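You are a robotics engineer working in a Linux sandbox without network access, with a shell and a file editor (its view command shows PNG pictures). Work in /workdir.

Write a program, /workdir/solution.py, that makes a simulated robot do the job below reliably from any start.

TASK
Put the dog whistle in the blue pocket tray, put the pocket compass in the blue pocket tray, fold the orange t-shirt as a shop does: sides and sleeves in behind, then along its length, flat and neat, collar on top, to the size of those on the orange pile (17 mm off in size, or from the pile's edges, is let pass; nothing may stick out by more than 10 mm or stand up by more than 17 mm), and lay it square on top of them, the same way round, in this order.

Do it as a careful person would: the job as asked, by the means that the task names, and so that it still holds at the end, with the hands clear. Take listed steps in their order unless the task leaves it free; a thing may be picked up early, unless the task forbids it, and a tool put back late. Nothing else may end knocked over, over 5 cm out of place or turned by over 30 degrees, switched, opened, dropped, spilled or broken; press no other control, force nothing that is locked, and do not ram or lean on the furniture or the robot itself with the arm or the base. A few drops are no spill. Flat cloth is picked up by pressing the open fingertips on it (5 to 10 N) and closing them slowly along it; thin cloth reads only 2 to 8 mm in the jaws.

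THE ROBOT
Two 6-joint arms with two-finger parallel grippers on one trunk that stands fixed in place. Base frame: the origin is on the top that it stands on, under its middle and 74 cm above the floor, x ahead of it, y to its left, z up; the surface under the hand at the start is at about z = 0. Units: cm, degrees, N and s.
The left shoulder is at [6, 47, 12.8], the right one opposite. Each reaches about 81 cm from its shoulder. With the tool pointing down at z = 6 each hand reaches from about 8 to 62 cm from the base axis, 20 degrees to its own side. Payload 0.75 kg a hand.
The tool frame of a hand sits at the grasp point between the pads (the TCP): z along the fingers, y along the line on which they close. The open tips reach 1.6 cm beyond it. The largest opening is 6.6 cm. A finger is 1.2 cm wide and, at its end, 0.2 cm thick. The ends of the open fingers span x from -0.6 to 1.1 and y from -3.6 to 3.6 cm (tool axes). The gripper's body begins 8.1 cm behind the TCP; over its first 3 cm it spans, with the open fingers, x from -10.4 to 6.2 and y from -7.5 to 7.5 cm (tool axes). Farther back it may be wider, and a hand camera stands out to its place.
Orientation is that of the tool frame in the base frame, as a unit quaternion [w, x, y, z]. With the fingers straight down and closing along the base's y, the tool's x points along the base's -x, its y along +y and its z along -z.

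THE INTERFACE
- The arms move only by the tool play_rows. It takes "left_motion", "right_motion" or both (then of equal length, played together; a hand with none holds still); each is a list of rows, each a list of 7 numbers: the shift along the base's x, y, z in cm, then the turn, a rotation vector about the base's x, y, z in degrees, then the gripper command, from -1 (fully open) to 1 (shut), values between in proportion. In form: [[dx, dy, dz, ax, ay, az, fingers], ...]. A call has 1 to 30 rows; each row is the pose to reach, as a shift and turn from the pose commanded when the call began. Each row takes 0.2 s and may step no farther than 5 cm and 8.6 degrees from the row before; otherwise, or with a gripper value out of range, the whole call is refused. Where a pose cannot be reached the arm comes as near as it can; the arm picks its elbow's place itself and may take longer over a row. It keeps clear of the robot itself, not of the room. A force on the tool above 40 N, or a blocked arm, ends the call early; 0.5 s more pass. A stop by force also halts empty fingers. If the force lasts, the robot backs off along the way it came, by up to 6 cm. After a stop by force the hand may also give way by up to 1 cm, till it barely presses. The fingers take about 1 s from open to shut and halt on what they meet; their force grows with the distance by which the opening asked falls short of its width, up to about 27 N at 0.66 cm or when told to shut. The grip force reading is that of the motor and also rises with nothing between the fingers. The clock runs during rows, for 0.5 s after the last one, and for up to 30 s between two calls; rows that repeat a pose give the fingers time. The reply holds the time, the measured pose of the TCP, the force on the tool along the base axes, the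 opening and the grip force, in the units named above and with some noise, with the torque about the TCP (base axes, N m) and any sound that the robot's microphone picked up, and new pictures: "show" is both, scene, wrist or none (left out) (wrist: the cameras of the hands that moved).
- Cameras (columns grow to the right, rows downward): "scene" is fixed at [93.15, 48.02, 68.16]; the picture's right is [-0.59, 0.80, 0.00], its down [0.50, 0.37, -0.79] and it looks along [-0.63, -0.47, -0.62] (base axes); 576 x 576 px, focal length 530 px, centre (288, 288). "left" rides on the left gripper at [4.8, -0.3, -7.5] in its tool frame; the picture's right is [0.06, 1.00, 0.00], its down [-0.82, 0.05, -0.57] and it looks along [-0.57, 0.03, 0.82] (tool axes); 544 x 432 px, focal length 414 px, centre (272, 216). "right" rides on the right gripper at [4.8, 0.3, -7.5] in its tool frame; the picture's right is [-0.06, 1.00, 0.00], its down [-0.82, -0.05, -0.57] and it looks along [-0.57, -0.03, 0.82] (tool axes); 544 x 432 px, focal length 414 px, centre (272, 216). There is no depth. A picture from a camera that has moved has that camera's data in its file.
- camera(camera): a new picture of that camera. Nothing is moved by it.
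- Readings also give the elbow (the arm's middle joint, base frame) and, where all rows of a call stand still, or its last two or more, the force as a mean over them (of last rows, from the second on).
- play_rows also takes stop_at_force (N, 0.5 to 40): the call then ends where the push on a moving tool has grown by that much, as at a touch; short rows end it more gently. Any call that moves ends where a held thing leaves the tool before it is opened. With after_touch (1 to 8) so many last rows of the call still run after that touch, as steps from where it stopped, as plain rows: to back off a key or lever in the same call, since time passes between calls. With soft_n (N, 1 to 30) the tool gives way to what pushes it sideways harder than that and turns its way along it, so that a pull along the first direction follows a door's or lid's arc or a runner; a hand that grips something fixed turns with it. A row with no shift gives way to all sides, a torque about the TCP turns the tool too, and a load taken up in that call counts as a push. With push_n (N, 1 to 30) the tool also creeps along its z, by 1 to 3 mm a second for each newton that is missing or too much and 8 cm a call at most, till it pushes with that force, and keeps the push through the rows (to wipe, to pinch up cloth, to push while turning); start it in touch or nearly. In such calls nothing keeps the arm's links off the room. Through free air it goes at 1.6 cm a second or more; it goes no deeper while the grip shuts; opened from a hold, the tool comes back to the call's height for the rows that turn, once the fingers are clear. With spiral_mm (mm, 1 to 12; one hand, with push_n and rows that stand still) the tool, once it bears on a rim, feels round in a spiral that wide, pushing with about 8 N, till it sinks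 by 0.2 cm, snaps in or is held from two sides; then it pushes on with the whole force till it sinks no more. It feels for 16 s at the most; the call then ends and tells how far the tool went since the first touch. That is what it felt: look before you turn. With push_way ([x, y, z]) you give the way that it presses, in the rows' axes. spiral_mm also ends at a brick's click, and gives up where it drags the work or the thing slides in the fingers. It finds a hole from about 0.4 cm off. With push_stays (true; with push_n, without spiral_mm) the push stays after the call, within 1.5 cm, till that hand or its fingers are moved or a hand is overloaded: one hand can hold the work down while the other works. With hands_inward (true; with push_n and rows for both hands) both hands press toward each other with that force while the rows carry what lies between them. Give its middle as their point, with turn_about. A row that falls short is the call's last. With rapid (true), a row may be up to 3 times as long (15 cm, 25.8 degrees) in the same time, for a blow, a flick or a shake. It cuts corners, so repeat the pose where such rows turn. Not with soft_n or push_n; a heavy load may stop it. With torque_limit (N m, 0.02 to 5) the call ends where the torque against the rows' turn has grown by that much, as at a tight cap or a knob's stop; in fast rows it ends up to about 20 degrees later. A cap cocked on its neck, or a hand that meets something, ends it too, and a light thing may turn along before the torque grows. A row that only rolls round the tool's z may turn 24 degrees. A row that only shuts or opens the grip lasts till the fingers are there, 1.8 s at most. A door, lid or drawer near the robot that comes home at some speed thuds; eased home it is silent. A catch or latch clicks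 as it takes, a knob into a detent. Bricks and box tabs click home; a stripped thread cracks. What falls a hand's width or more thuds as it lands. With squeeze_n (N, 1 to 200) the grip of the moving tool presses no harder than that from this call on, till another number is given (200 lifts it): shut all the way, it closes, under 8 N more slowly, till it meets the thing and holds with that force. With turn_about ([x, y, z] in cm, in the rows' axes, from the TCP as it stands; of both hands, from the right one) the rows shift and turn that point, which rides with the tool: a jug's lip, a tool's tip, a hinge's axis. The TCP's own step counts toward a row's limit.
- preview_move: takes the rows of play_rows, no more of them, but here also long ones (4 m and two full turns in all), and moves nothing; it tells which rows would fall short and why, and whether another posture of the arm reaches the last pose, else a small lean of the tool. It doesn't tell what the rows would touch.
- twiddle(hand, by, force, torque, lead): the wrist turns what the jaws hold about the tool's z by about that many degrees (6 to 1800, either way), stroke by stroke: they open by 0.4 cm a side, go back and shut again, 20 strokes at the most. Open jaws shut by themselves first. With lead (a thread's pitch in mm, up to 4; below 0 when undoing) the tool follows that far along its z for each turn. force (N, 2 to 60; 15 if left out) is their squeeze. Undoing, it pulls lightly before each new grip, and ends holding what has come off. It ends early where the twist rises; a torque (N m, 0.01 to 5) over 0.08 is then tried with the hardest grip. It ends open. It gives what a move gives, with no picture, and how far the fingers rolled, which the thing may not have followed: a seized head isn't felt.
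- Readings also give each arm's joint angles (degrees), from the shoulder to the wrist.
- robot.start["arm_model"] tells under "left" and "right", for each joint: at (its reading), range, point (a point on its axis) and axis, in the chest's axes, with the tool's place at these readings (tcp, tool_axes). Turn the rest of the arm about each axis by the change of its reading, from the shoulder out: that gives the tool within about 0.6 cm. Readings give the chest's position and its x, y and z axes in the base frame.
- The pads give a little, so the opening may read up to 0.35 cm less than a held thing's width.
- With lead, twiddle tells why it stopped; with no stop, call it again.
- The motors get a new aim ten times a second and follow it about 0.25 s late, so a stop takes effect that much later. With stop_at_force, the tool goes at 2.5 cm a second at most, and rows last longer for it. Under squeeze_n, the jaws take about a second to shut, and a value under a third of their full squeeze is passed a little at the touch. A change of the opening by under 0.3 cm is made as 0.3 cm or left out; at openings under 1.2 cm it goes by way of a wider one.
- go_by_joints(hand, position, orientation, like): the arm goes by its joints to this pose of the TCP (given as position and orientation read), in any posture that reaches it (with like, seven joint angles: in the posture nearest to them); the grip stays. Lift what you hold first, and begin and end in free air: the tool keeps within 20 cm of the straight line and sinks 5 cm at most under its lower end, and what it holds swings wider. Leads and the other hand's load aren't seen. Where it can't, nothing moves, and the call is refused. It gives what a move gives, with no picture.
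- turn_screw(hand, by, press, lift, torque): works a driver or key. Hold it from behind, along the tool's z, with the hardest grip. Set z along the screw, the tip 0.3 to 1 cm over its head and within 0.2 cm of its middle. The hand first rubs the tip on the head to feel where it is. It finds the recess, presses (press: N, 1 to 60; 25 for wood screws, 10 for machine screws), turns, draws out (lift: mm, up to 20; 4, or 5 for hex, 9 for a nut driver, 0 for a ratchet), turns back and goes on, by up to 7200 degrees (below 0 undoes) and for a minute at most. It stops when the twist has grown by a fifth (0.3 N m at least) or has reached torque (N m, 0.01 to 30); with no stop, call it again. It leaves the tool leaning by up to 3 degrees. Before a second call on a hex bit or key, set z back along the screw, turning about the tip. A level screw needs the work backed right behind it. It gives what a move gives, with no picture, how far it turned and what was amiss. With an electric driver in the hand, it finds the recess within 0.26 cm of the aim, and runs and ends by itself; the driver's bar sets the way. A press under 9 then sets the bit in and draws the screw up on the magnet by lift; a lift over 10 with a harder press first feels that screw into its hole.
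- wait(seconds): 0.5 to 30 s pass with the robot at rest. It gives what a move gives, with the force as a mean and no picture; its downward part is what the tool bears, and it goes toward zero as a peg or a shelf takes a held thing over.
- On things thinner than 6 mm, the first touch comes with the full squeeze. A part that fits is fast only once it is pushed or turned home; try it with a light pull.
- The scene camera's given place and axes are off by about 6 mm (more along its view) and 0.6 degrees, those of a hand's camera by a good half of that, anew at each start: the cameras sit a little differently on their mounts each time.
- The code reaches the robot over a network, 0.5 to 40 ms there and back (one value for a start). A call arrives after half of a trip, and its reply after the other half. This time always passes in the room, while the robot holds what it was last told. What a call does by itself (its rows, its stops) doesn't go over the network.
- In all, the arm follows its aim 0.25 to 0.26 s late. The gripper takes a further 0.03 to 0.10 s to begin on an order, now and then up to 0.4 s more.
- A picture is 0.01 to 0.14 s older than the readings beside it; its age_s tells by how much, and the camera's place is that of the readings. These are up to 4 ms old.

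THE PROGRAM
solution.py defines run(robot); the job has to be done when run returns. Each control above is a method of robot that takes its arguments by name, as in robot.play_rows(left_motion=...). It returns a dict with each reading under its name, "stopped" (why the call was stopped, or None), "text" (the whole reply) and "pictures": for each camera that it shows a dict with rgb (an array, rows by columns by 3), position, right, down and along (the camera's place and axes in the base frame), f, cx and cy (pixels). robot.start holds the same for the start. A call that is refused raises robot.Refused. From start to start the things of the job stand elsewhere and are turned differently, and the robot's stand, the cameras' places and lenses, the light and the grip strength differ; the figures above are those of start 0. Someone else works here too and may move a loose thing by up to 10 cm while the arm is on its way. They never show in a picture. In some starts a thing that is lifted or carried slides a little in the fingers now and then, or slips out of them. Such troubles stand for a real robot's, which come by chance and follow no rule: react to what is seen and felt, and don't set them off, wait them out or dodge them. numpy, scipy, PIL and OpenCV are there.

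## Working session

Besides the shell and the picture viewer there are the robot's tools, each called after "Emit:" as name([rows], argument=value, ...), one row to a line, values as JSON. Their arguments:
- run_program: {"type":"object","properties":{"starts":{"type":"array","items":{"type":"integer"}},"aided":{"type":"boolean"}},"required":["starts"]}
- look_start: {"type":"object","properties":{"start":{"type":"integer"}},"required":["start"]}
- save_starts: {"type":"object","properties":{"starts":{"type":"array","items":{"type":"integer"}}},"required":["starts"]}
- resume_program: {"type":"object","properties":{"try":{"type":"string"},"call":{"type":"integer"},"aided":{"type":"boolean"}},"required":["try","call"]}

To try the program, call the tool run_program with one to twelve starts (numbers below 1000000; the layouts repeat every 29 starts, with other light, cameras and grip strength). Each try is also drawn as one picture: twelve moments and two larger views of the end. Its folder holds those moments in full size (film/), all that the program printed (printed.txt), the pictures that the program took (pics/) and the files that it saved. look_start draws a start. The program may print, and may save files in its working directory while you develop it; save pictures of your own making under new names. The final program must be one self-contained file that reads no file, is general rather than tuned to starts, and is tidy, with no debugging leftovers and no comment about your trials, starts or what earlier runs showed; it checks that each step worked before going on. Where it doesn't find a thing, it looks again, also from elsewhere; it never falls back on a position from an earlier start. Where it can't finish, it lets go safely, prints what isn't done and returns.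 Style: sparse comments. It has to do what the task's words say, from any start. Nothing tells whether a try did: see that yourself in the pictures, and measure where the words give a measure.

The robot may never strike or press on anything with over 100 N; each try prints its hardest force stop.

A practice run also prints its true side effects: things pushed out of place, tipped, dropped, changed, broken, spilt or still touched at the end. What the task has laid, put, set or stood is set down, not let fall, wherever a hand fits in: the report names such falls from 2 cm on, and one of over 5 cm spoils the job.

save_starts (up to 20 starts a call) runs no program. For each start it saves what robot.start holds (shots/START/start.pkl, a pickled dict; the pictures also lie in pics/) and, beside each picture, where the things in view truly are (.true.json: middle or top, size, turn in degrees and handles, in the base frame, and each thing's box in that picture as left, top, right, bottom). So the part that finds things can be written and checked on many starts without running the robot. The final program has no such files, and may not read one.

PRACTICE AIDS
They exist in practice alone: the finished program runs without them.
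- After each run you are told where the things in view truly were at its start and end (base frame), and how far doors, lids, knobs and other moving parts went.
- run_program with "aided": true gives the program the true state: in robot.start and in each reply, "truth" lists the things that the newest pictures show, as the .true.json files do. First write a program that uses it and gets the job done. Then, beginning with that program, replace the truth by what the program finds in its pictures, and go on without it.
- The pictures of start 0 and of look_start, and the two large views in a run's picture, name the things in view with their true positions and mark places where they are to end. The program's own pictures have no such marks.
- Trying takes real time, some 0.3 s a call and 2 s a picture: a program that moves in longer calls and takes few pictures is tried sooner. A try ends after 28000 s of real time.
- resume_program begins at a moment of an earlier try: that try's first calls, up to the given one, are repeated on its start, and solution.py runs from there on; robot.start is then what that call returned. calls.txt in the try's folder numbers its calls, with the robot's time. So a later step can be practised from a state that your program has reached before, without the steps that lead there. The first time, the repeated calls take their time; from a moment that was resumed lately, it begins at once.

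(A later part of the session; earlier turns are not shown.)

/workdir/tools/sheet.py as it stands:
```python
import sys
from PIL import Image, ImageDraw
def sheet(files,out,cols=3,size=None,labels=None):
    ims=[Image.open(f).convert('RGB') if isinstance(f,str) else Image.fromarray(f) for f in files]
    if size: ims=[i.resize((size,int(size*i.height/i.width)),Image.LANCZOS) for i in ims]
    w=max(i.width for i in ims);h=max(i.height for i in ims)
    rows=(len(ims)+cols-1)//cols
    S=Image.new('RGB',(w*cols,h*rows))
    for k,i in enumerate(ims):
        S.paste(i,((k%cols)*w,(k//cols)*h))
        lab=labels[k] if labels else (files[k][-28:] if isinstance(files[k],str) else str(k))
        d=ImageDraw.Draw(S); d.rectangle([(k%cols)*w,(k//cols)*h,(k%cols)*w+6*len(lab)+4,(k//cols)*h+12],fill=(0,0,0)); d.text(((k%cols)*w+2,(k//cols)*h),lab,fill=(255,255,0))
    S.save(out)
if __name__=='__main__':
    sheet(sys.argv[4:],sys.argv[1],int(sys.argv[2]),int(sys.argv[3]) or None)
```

View /workdir/view/a.png

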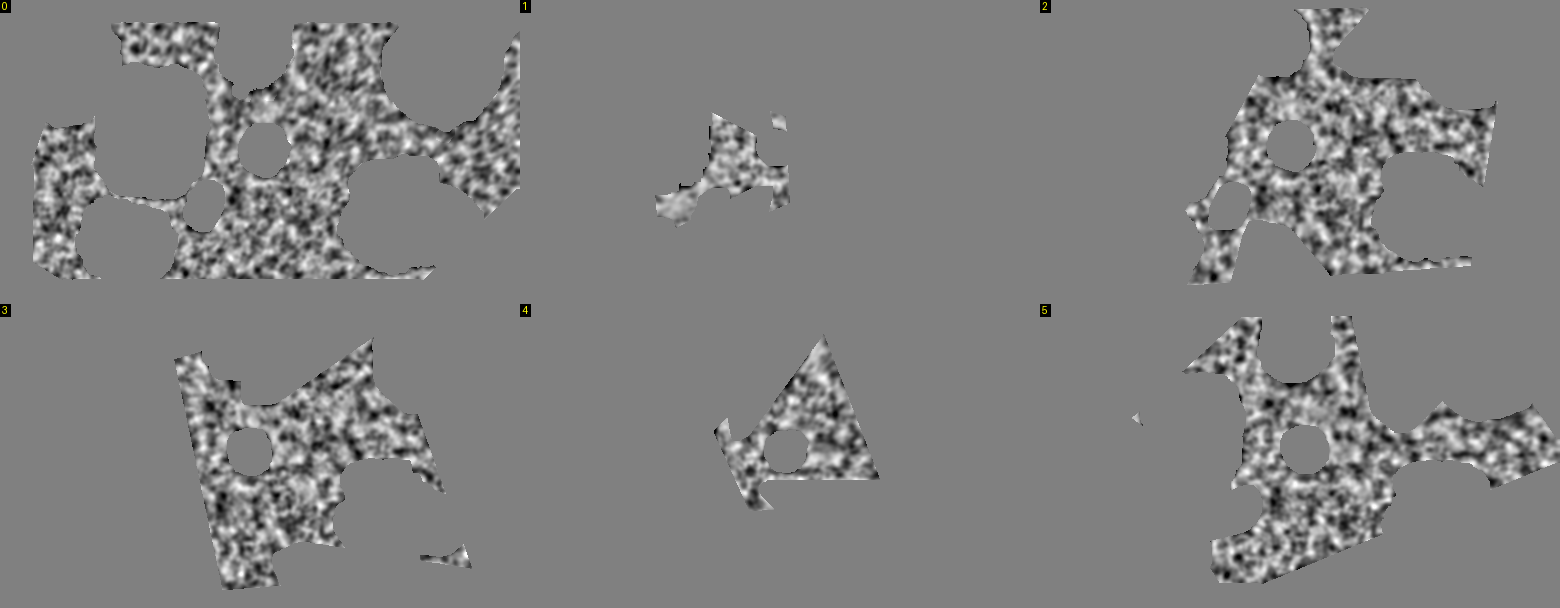

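```bash
cd /workdir && ls . dev tools runs && cat dev/core.py
```

```text
.:
dev
pics
runs
shots
solution.py
start0
tools
view

dev:
aid.py
base.py
core.py
dev.py
e1.py
e2.py
e3.py
e4.py
kin.py

runs:
003_start0
004_start0
004_start18
005_start1
005_start18
005_start2
005_start21
005_start24
005_start27
005_start28
005_start3
005_start7
005_start8
006_start1
006_start10
006_start16
006_start18
006_start24
006_start28
006_start3
006_start4
006_start5

tools:
build.sh
camerr.py
heap.py
last.py
mock.py
rect.py
reg.py
sheet.py
shots.py
tex.py
from dataclasses import dataclass, replace

import cv2
import numpy as np
from scipy import ndimage, optimize
from scipy.spatial import cKDTree
from scipy.spatial.transform import Rotation as Rot

HANDS = ("left", "right")
SHOULDER = {"left": np.array([6.0, 47.0, 12.8]), "right": np.array([6.0, -47.0, 12.8])}
UP = np.array([0.0, 0.0, 1.0])
OPEN = 6.6


def vec(*v):
    return np.array(v, float)


def norm(v):
    return float(np.linalg.norm(v))


def unit(v):
    return np.asarray(v, float) / (norm(v) + 1e-12)


def heading(v):
    return float(np.degrees(np.arctan2(v[1], v[0])))


def along(deg):
    return vec(np.cos(np.radians(deg)), np.sin(np.radians(deg)))


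def left_of(v):
    return vec(-v[1], v[0])


def wrap(a, period=360.0):
    return (a + period / 2) % period - period / 2


def at(p, z):
    return vec(p[0], p[1], z)


def bearing(hand, p):
    return heading(np.asarray(p)[:2] - SHOULDER[hand][:2])


@dataclass(frozen=True)
class Pose:
    """Fingers down with the camera facing `yaw`, then the tips leant by the vector `lean` (degrees)."""
    p: np.ndarray
    yaw: float
    lean: np.ndarray
    gap: float

    def rot(self):
        tilt = Rot.from_rotvec([self.lean[1], -self.lean[0], 0], degrees=True)
        return tilt * Rot.from_euler("yz", [180, self.yaw], degrees=True)

    def but(self, **changes):
        return replace(self, **changes)

    def to(self, p, z=None):
        return replace(self, p=np.asarray(p, float) if z is None else at(p, z))

    def up(self, dz):
        return self.to(self.p + dz * UP)

    def blend(self, other, t):
        return Pose(*(a + (b - a) * t for a, b in zip((self.p, self.yaw, self.lean, self.gap),
                                                      (other.p, other.yaw, other.lean, other.gap))))


def pose_from(hand, p, rot, gap):
    z = rot.apply(UP)
    lean = unit(z[:2]) * np.degrees(np.arccos(np.clip(-z[2], -1, 1)))
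    yaw = heading((Rot.from_rotvec([-lean[1], lean[0], 0], degrees=True) * rot).apply(vec(-1, 0, 0)))
    b = bearing(hand, p - 20 * z)
    return Pose(np.asarray(p, float), b + wrap(yaw - b), lean, gap)


def joints(hand, pose):
    """Shoulder-to-wrist distance and the five joint angles after the waist."""
    axes = pose.rot().as_matrix()
    z = axes[:, 2]
    w = pose.p - 20.0 * z - SHOULDER[hand]
    d, out = norm(w), unit(at(w, 0))
    upper = np.arctan2(w @ out, w[2]) - np.arccos(np.clip((d * d + 36.4) / (61.2 * d), -1, 1))
    fore = unit(w - 30.6 * (np.sin(upper) * out + np.cos(upper) * UP))
    side, hinge = vec(-out[1], out[0], 0), unit(np.cross(fore, z))
    shoulder = np.degrees(upper) - 11.2
    return (d, shoulder, np.degrees(np.arctan2(fore @ out, fore[2])) - shoulder,
            np.degrees(np.arctan2(np.cross(side, hinge) @ fore, side @ hinge)),
            np.degrees(np.arccos(np.clip(fore @ z, -1, 1))),
            np.degrees(np.arctan2(np.cross(hinge, axes[:, 1]) @ z, hinge @ axes[:, 1])))


def strain(hand, pose):
    """Zero or less where the arm takes the pose with some room to spare."""
    d, shoulder, elbow, twist, bend, roll = joints(hand, pose)
    z = pose.rot().apply(UP)
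    trunk = max(room - norm((pose.p - back * z)[:2]) for back, room in ((0, 8), (10, 15), (20, 11)))
    return max(4 * (d - 58.5), shoulder - 64, -95 - shoulder, elbow - 160, abs(twist) - 85,
               bend - 116, 12 - bend, abs(roll) - 166, 4 * trunk)


def eased(hand, pose, most=80.0):
    """The pose with the least further lean, outward or inward, that the arm can take."""
    if strain(hand, pose) <= 0:
        return pose
    out = along(bearing(hand, pose.p))
    best = (np.inf, pose)
    for extra in sorted(np.arange(-40, most, 2.0), key=abs):
        tried = pose.but(lean=pose.lean + extra * out)
        s = strain(hand, tried)
        if s <= 0:
            return tried
        best = min(best, (s, tried), key=lambda b: b[0])
    return best[1]


def facing(hand, p, yaw=None, gap=OPEN, lean=(0.0, 0.0), period=360.0):
    b = bearing(hand, p)
    return eased(hand, Pose(np.asarray(p, float), b if yaw is None else b + wrap(yaw - b, period), vec(*lean), gap))


class Arms:
    def __init__(self, robot):
        self.robot = robot
        self.last = robot.start
        self.aim = {h: self.read(h, min(OPEN, self.gap(h))) for h in HANDS}

    def gap(self, hand):
        return self.last[hand + "_grip_width"]

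    def force(self, hand):
        return vec(*self.last[hand + "_force"])

    def read(self, hand, gap=0.0):
        w, x, y, z = self.last[hand + "_orientation"]
        return pose_from(hand, vec(*self.last[hand + "_position"]), Rot.from_quat([x, y, z, w]), gap)

    def play(self, rows, **options):
        motions = {}
        for h, poses in rows.items():
            start, back = self.aim[h], self.aim[h].rot().inv()
            motions[h + "_motion"] = [[*map(float, q.p - start.p), *map(float, (q.rot() * back).as_rotvec(degrees=True)),
                                       float(np.clip(1 - 2 * q.gap / OPEN, -1, 1))] for q in poses]
        self.last = self.robot.play_rows(**motions, **options)
        short = self.last["stopped"] or "out of reach" in self.last["text"]
        for h, poses in rows.items():
            if short:
                self.aim[h] = self.read(h, poses[-1].gap)
            elif "push_n" in options:
                self.aim[h] = poses[-1].to(self.read(h).p)
            else:
                self.aim[h] = poses[-1]
        return not short

    def rows(self, legs, step, turn):
        hands = [h for h in HANDS if any(h in leg for leg in legs)]
        now = {h: self.aim[h] for h in hands}
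        rows = {h: [] for h in hands}
        for leg in legs:
            goal = {h: eased(h, leg[h]) if h in leg and strain(h, leg[h]) > 3 else leg.get(h, now[h]) for h in hands}
            pace = leg.get("step", step)
            n = leg.get("rows", 1)
            while True:
                part = {h: [now[h]] + [now[h].blend(goal[h], i / n) for i in range(1, n + 1)] for h in hands}
                for h in hands:
                    extra = np.array([(eased(h, q).lean - q.lean) for q in part[h]])
                    extra[[0, -1]] = 0
                    part[h] = [q.but(lean=q.lean + e) for q, e in zip(part[h], extra)]
                over = max(max(norm(b.p - a.p) / pace, np.degrees((b.rot() * a.rot().inv()).magnitude()) / turn)
                           for h in hands for a, b in zip(part[h], part[h][1:]))
                if over <= 1 or n > 90:
                    break
                n = max(n + 1, int(np.ceil(n * over)) if n == 1 else n + 1)
            for h in hands:
                rows[h] += part[h][1:]
                now[h] = goal[h]
        return rows

    def move(self, *legs, fast=False, **options):
        """Each leg maps hands to poses; "rows" and "step" in it slow it down."""
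        rows = self.rows(legs, *((9.0, 20.0) if fast else (4.9, 8.5)))
        if fast:
            options["rapid"] = True
        count = len(next(iter(rows.values())))
        return all(self.play({h: r[i:i + 30] for h, r in rows.items()}, **options) for i in range(0, count, 30))

    def picture(self, camera):
        return self.robot.camera(camera=camera)["pictures"][camera]


LENS = vec(4.8, 0, -7.5)
SIGHT = unit(vec(-0.57, 0, 0.82))


def view_pose(hand, target, distance, near, tilt=(0, 10, 20, 30), aim_up=3.0):
    """A pose from which the hand's camera looks at target, as steeply and as close to `near` as can be."""
    best = (np.inf, None)
    b = bearing(hand, target)
    own = Rot.from_rotvec([0, aim_up, 0], degrees=True).apply(SIGHT)
    for slant in tilt:
        for side in (0,) if slant == 0 else (-40, 0, 40):
            ray = at(np.sin(np.radians(slant)) * along(b + side), -np.cos(np.radians(slant)))
            base = Rot.align_vectors([ray], [own])[0]
            for spin in range(0, 360, 15):
                rot = Rot.from_rotvec(spin * ray, degrees=True) * base
                pose = pose_from(hand, at(target, 0) - distance * ray - rot.apply(LENS), rot, OPEN)
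                cost = 20 * max(0, strain(hand, pose)) + slant + 0.05 * abs(pose.yaw - near.yaw) + 0.2 * abs(joints(hand, pose)[3])
                best = min(best, (cost, pose), key=lambda c: c[0])
    return best[1]
```

```bash
cd /workdir && cat dev/dev.py dev/e4.py tools/reg.py tools/shots.py tools/rect.py tools/build.sh tools/mock.py
```

```text
import os, time, pickle
LOG = open("log.txt", "w") if os.path.exists("printed.txt") else None
START = int(os.getcwd().split("start")[-1].split("_")[0]) if "start" in os.getcwd() else -1
T0 = time.time()


def log(*a):
    print(*a, file=LOG, flush=True)


np.set_printoptions(precision=1, suppress=True)
_play, _picture = Arms.play, Arms.picture
SHOTS = []
TRACE = []


def play(self, rows, **options):
    want = {h: r[-1] for h, r in rows.items()}
    ok = _play(self, rows, **options)
    L = self.last
    TRACE.append({k: v for k, v in L.items() if k not in ("pictures", "arm_model", "truth")})
    log(f" t={L['clock']} r={time.time()-T0:.0f} n={len(next(iter(rows.values())))} {'push' if 'push_n' in options else ''} " + " | ".join(
        f"{h[0]} p={self.read(h).p} e={self.read(h).p - want[h].p} F={self.force(h)} w={self.gap(h)}" for h in rows))
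    if L["stopped"]: log("   STOP", L["stopped"][:200])
    for l in L["text"].split("\n"):
        if "out of reach" in l or "sound" in l: log("   ", l[:220])
    return ok


def picture(self, camera):
    r = self.robot.camera(camera=camera)
    pic = r["pictures"][camera]
    self.truth = r.get("truth")
    SHOTS.append(dict(cam=camera, state={k: v for k, v in self.last.items() if k not in ("pictures", "arm_model", "truth")}, pic=pic, truth=self.truth, ntrace=len(TRACE), tag=getattr(self, "tag", "")))
    pickle.dump(SHOTS[-1], open(f"shot{len(SHOTS)-1:03d}.pkl", "wb"))
    pickle.dump(TRACE, open("trace.pkl", "wb"))
    log(f"   shot {len(SHOTS)-1} {camera} {getattr(self, 'tag', '')}")
    return pic


Arms.play, Arms.picture = play, picture


def true_shirt(A, cam="scene"):
    A.picture(cam)
    t = [t for t in A.truth if t["name"] == "orange t-shirt"][0]
    log("   shirt", {k: t[k] for k in ("own_corners", "neck", "lies_open", "top_z")})
    return np.array(t["own_corners"]), np.array(t["neck"]), np.array(t["centre"])


def truth(A, name):
    return [t for t in A.robot.start["truth"] if t["name"] == name]

REST = {'left': vec(28, 38, 24), 'right': vec(24, -30, 24)}


def pinch(A, spots, gap=4.0, push=6, z0=8, look=True):
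    """spots: hand -> (point, closing direction)"""
    Q = {h: facing(h, at(s[0], 1.5), None if s[1] is None else s[1] - 90, gap, period=180) for h, s in spots.items()}
    A.move({h: q.up(z0) for h, q in Q.items()}, fast=True)
    A.tag = 'above'
    for h in spots: A.picture(h)
    A.move({h: q.up(2) for h, q in Q.items()}, {**{h: q.up(-0.6) for h, q in Q.items()}, 'rows': 2})
    A.move({h: A.aim[h] for h in Q}, {h: A.aim[h].but(gap=0) for h in Q}, push_n=push)


def survey(A, c, h='left'):
    A.tag = 'survey'
    A.move({h: view_pose(h, c, 62, A.aim[h])}, fast=True)
    A.picture(h)
    return true_shirt(A)


def lay2(A, yc, w, depth, x_end=14, yaws=None):
    def both(x, z, half=w / 2):
        return {h: facing(h, vec(x, yc + s * half, z), yaws[h] if yaws else A.aim[h].yaw, 0) for h, s in zip(HANDS, (1, -1))}
    x0 = min(x_end + depth + 8, 58)
    A.move({h: A.aim[h].up(10) for h in HANDS}, both(x0 - 10, depth - 4, w / 2 - 1), both(x0, depth + 4), {**both(x0, depth + 4), 'rows': 2})
    A.tag = 'hang'
    true_shirt(A)
    end = both(x_end, 2.5)
    A.move(both(x0 - 8, depth * 0.62), both(x_end + 10, 8), end, {h: q.but(gap=3) for h, q in end.items()}, {h: q.but(gap=3).up(10) for h, q in end.items()})


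def calib(A):
    rng = np.random.default_rng(START)
    for h in HANDS:
        s = 1 if h == 'left' else -1
        o = 'right' if h == 'left' else 'left'
        A.move({o: facing(o, vec(20, -s * 45, 35))}, fast=True)
        A.move({h: facing(h, vec(20, s * 45, 35))}, fast=True)
        A.picture('scene')
        for i in range(22):
            if i % 4 == 3:
                q = view_pose(h, vec(rng.uniform(25, 40), rng.uniform(-10, 10) + 8 * s), rng.uniform(50, 64), A.aim[h])
            else:
                p = vec(rng.uniform(15, 42), s * rng.uniform(-10, 20), rng.uniform(11, 22))
                q = facing(h, p, bearing(h, p) + rng.uniform(-100, 100))
            A.move({h: q}, fast=True)
            A.picture(h)
        A.move({h: facing(h, vec(20, s * 45, 35))}, fast=True)


def run(robot):
    A = Arms(robot)
    if START in (5, 10, 16, 26):
        return calib(A)
    A.move({'right': facing('right', REST['right'])}, fast=True)
    oc, neck, c = true_shirt(A)
    # one hand: sleeve end, laid out along y
    u = unit(c[:2] - oc[2, :2])
    pinch(A, {'left': (oc[2, :2] + 0.7 * u, heading(u) + 90 * (START % 2))})
    q = A.aim['left']
    lay = [facing('left', p, q.yaw, 0) for p in (vec(32, 0, 54), vec(32, 8, 38), vec(32, 32, 12), vec(32, 44, 6))]
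    A.move({'left': q.up(22)}, {'left': lay[0]}, *({'left': l} for l in lay[1:]))
    A.tag = 'bundle'
    oc, neck, c = survey(A, vec(32, 12), 'right')
    k = int(np.argmin(oc[:2, 1]))
    pinch(A, {'right': (oc[k, :2] + vec(0, 1.0), 90 * (START % 2))})
    lay2(A, 16, 49, 30, 22)
    A.move({'right': facing('right', REST['right'])}, fast=True)
    oc, neck, c = survey(A, vec(34, 16))
    # far sleeve with the near end of the held pair
    pair = (3, 2) if START in (1, 3, 24, 28) else (3, k)
    P = sorted((oc[i, :2] for i in pair), key=lambda p: p[1])
    if pair == (3, 2) and P[0][1] > 15: P = P
    spots = {h: (p + 1.2 * unit(c[:2] - p), heading(c[:2] - p) + 90 * (START % 2)) for h, p in zip(('right', 'left'), P)}
    pinch(A, spots)
    lay2(A, 12, 39 if pair == (3, 2) else 33, 38, 16)
    A.move({'right': facing('right', REST['right'])}, fast=True)
    oc, neck, c = survey(A, vec(34, 12))
import sys,pickle,numpy as np,cv2
sys.path.insert(0,'/workdir/tools')
from shots import load,dirs,proj
from sheet import sheet
from scipy.spatial.transform import Rotation as Rot
from scipy import ndimage
RES=0.25; X0,X1,Y0,Y1=-10,66,-62,68
GX,GY=np.meshgrid(np.arange(X0,X1,RES),np.arange(Y0,Y1,RES),indexing='ij')
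def warp(c,img,z=0):
    u=proj(c,np.stack([GX.ravel(),GY.ravel(),np.full(GX.size,z)],1)).reshape(*GX.shape,2).astype(np.float32)-.5
    d=(np.stack([GX,GY,0*GX],-1)-c['position'])@c['along']; u[d<1]=-99
    return cv2.remap(img,u[...,0],u[...,1],cv2.INTER_LINEAR)
def tablemask(c):
    rgb=cv2.GaussianBlur(c['rgb'].astype(np.float32),(0,0),1.2)+4
    L=np.log(rgb); ch=np.stack([L[...,0]-L[...,1],L[...,2]-L[...,1]],-1); g=L.mean(-1)
    v,u=np.mgrid[:g.shape[0],:g.shape[1]]
    ray=c['along']+((u-c['cx'])/c['f'])[...,None]*c['right']+((v-c['cy'])/c['f'])[...,None]*c['down']
    P=c['position']+ray*(-c['position'][2]/np.minimum(ray[...,2],-1e-3))[...,None]
    inside=(P[...,0]>0)&(P[...,0]<50)&(np.abs(P[...,1])<50)&(np.abs(ch).max(-1)<.3)&(g>np.log(60))
    if inside.sum()<500: return np.zeros(g.shape,bool),g
    m=(np.linalg.norm(ch-np.median(ch[inside],0),axis=-1)<.06)&(np.abs(g-np.median(g[inside]))<.35)
    m&=np.hypot(*np.gradient(cv2.GaussianBlur(g,(0,0),1.5)))<.012
    return m,g
def band(c,s1=0.35,s2=1.5):
    m,g=tablemask(c)
    m=cv2.erode(m.astype(np.uint8),np.ones((7,7))).astype(np.float32)
    px=c['position'][2]/c['f']; g=cv2.GaussianBlur(g,(0,0),max(.3,.4*RES/px))
    M=(warp(c,m)>.99).astype(np.float32); G=warp(c,g)*M
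    f=lambda s:cv2.GaussianBlur(G,(0,0),s/RES)/(cv2.GaussianBlur(M,(0,0),s/RES)+1e-6)
    M2=cv2.erode(M,np.ones((7,7)))
    d=(f(s1)-f(s2))*M2
    sd=np.sqrt(cv2.GaussianBlur(d*d,(0,0),3/RES)/(cv2.GaussianBlur(M2,(0,0),3/RES)+1e-6))
    return np.clip(d/(sd+5e-4),-2.5,2.5)*M2,M2
def search(a,ma,b,mb,r=6,angles=np.arange(-6,6.1,1)):
    R=int(r/RES); ys,xs=np.nonzero(ma); 
    if len(ys)<300: return None
    y0,y1,x0,x1=ys.min(),ys.max()+1,xs.min(),xs.max()+1; best=None
    B=cv2.copyMakeBorder(b,R,R,R,R,0)[y0:y1+2*R,x0:x1+2*R]; MB=cv2.copyMakeBorder(mb,R,R,R,R,0)[y0:y1+2*R,x0:x1+2*R]
    for an in angles:
        T=cv2.getRotationMatrix2D((xs.mean()-x0,ys.mean()-y0),an,1)
        A=cv2.warpAffine(a[y0:y1,x0:x1],T,(x1-x0,y1-y0)); MA=cv2.warpAffine(ma[y0:y1,x0:x1],T,(x1-x0,y1-y0))
        num=cv2.matchTemplate(B,A,cv2.TM_CCORR); n=cv2.matchTemplate(MB,MA,cv2.TM_CCORR)
        sc=num/np.sqrt(n+300); k=np.unravel_index(sc.argmax(),sc.shape)
        if best is None or sc[k]>best[0]: best=(sc[k],sc[k]/sc.std(),num[k]/(n[k]+1),an,(k[0]-R)*RES,(k[1]-R)*RES,n[k]*RES*RES)
    return best
if __name__=='__main__':
    d=dirs('006',sys.argv[1])[0]; S=load(d)
    sc=[band(s['pic']) for s in S if s['cam']=='scene']
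    ref=sum(a for a,m in sc)/np.maximum(1,sum(m for a,m in sc)); mref=np.minimum(1,sum(m for a,m in sc))
    ims=[ref]
    for i,s in enumerate(S):
        if s['cam']=='scene': continue
        a,m=band(s['pic']); r=search(a,m,ref,mref)
        if i%3==1: print(i,s['cam'],round(s['pic']['position'][2]),None if r is None else np.round(r,2))
        if i in(1,4,8,25,27): ims.append(a)
    sheet([np.repeat(np.clip(128+50*i,0,255).astype(np.uint8)[...,None],3,2) for i in ims],'view/a.png',3)
"""shots.py OUT COLS SIZE RUN STARTS(comma|all) CAMS(comma|hand) TAGREGEX [idx...]  contact sheet of tagged shots"""
import sys,glob,pickle,re,numpy as np,cv2
sys.path.insert(0,'/workdir/tools')
from sheet import sheet
def load(d): return [pickle.load(open(f,'rb')) for f in sorted(glob.glob(d+'/shot[0-9]*.pkl'))]
def dirs(run,starts='all'):
    ds=sorted(glob.glob(f'/workdir/runs/{run}_*'),key=lambda s:int(re.search(r'start(\d+)',s).group(1)))
    if starts!='all': ds=[d for s in starts.split(',') for d in ds if re.search(r'start(\d+)',d).group(1)==s]
    return ds
def proj(c,P):
    q=np.array(P,float)-c['position']; z=q@c['along']
    return np.array([c['cx']+c['f']*(q@c['right'])/z,c['cy']+c['f']*(q@c['down'])/z]).T
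if __name__=='__main__':
    out,cols,size,run,starts,cams,tag=sys.argv[1:8]; idx=[int(a) for a in sys.argv[8:]]
    cams=('left','right') if cams=='hand' else cams.split(',')
    ims=[];labs=[]
    for d in dirs(run,starts):
        S=[(i,s) for i,s in enumerate(load(d)) if s['cam'] in cams and re.search(tag,s['tag'])]
        for i,s in ([S[j] for j in idx if -len(S)<=j<len(S)] if idx else S):
            im=np.ascontiguousarray(s['pic']['rgb']).copy()
            for t in s['truth'] or []:
                if t['name']=='orange t-shirt':
                    for n,p in zip(('H0','H1','S2','S3','N'),t['own_corners']+[t['neck']]):
                        u=proj(s['pic'],p); cv2.putText(im,n,tuple(np.clip(u,-999,999).astype(int)+[-8,5]),0,.45,(0,0,255))
            ims.append(im);labs.append(f"{d.split('_',1)[1]} #{i} {s['cam']} {s['tag']}")
    sheet(ims,out,int(cols),int(size) or None,labs)
import pickle,numpy as np,cv2,sys
sys.path.insert(0,'tools')
from sheet import sheet
def rect(c,x0=-25,x1=80,y0=-85,y1=85,res=0.4,z=0.0,img=None):
    X,Y=np.meshgrid(np.arange(x1,x0,-res),np.arange(y1,y0,-res),indexing='ij')
    q=np.stack([X,Y,np.full_like(X,z)],-1)-c['position']; d=q@c['along']
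    u=c['cx']+c['f']*(q@c['right'])/d; v=c['cy']+c['f']*(q@c['down'])/d
    u[d<=0]=-9
    return cv2.remap(np.ascontiguousarray(c['rgb'] if img is None else img),(u-.5).astype(np.float32),(v-.5).astype(np.float32),cv2.INTER_LINEAR)
if __name__=='__main__':
    ims=[]
    for s in range(29):
        d=pickle.load(open(f'shots/{s}/start.pkl','rb'))
        im=rect(d['pictures']['scene'],res=0.5)
        for x in (0,20,40,60):
            cv2.line(im,(0,int((80-x)/.5)),(im.shape[1],int((80-x)/.5)),(0,255,0) if x else (255,0,0),1)
        for y in (-40,-20,0,20,40,60):
            cv2.line(im,(int((85-y)/.5),0),(int((85-y)/.5),im.shape[0]),(0,255,0) if y else (255,0,0),1)
        ims.append(im)
    sheet(ims,'view/a.png',5)
#!/bin/bash
cd /workdir; cat $(for f in "$@"; do echo dev/$f.py; done) > solution.py; python3 -c "import ast;ast.parse(open('solution.py').read())"; date
"""Kinematic stand-in for the robot: checks row limits and reach."""
import pickle, json, numpy as np, sys, runpy, time
from scipy.spatial.transform import Rotation as Rot
class Mock:
    class Refused(Exception): pass
    def __init__(s,k,G):
        s.start=pickle.load(open(f'/workdir/shots/{k}/start.pkl','rb')); s.G=G
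        s.start['truth']=json.load(open(f'/workdir/shots/{k}/pics/000_scene.true.json'))['things']
        s.st={k:v for k,v in s.start.items() if k!='pictures'}
    def camera(s,camera): return {'pictures':{camera:s.start['pictures'][camera]},'truth':s.start['truth']}
    def play_rows(s,**kw):
        st=dict(s.st); st['text']='';k=3 if kw.get('rapid') else 1
        for h in('left','right'):
            m=kw.get(h+'_motion')
            if not m: continue
            assert len(m)<=30
            p0=np.array(st[h+'_position']);w,x,y,z=st[h+'_orientation'];r0=Rot.from_quat([x,y,z,w]);pp,rp=p0,r0
            for r in m:
                p=p0+r[:3];R=Rot.from_rotvec(r[3:6],degrees=True)*r0
                assert np.linalg.norm(p-pp)<=5*k and np.degrees((R*rp.inv()).magnitude())<=8.6*k,(h,r)
                q=s.G['pose_from'](h,p,R,0); sn=s.G['strain'](h,q)
                if sn>5: print('   strain',h,round(sn),p,np.round(s.G['joints'](h,q)))
                pp,rp=p,R
            x,y,z,w=rp.as_quat(); st[h+'_position']=list(pp); st[h+'_orientation']=[w,x,y,z]; st[h+'_grip_width']=round(max(.3,3.3*(1-m[-1][6])),2); n=len(m)
        st['clock']=round(st['clock']+.2*n+.5,1); s.st=st; return st
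if __name__=='__main__':
    import os; os.makedirs('/tmp/m/start%s'%sys.argv[1],exist_ok=True); os.chdir('/tmp/m/start%s'%sys.argv[1])
    G=runpy.run_path('/workdir/solution.py'); G['run'](Mock(int(sys.argv[1]),G))
```

```bash
cd /workdir && python3 tools/shots.py view/a.png 5 330 006 1,3,28,4,18 hand survey && cat shots/0/pics/000_scene.true.json | head -c 3500
```

```text
{"time_s": 0.0, "things": [{"name": "dog whistle", "centre": [50.6, -10.0, 0.9], "size": [5.2, 2.0, 1.8], "yaw": -24.0, "tilt": 0, "foot_top_z": [0.0, 1.8], "box": [155, 335, 186, 357]}, {"name": "blue pocket tray", "top": [51.2, -25.1, 0.4], "size": [14.4, 9.4], "yaw": 71.0}, {"name": "pocket compass", "centre": [43.4, 0.5, 0.9], "size": [4.6, 4.6, 1.8], "yaw": -152.0, "tilt": 0, "foot_top_z": [0.0, 1.8], "box": [222, 334, 253, 359]}, {"name": "orange t-shirt", "centre": [43.9, 33.8, 2.2], "corners": [[53.3, 28.8, 0.6], [45.9, 47.4, 3.3], [32.4, 27.3, 0.7], [46.2, 21.9, 2.4]], "top_z": 6.3, "own_corners": [[48.2, 31.9, 0.1], [44.6, 35.2, 2.2], [52.4, 27.4, 0.3], [46.9, 41.3, 0.1]], "lies_open": 0.24, "neck": [34.1, 25.8, 0.4], "box": [332, 372, 497, 510]}, {"name": "folded orange t-shirt", "centre": [24.2, -27.4, 3.1], "size": [18.9, 22.9, 2.1], "yaw": 77.0, "tilt": 0, "foot_top_z": [2.1, 4.2], "box": [140, 210, 256, 275]}, {"name": "folded orange t-shirt", "centre": [23.3, -27.3, 1.0], "size": [18.9, 22.9, 2.1], "yaw": 75.0, "tilt": 0, "foot_top_z": [-0.2, 2.2], "box": [143, 246, 256, 280]}, {"name": "pocket tray", "centre": [51.2, -25.1, 1.4], "size": [15.0, 10.0, 2.8], "yaw": 71.0, "tilt": 0, "foot_top_z": [0.0, 2.8], "box": [71, 278, 151, 350]}]}
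```

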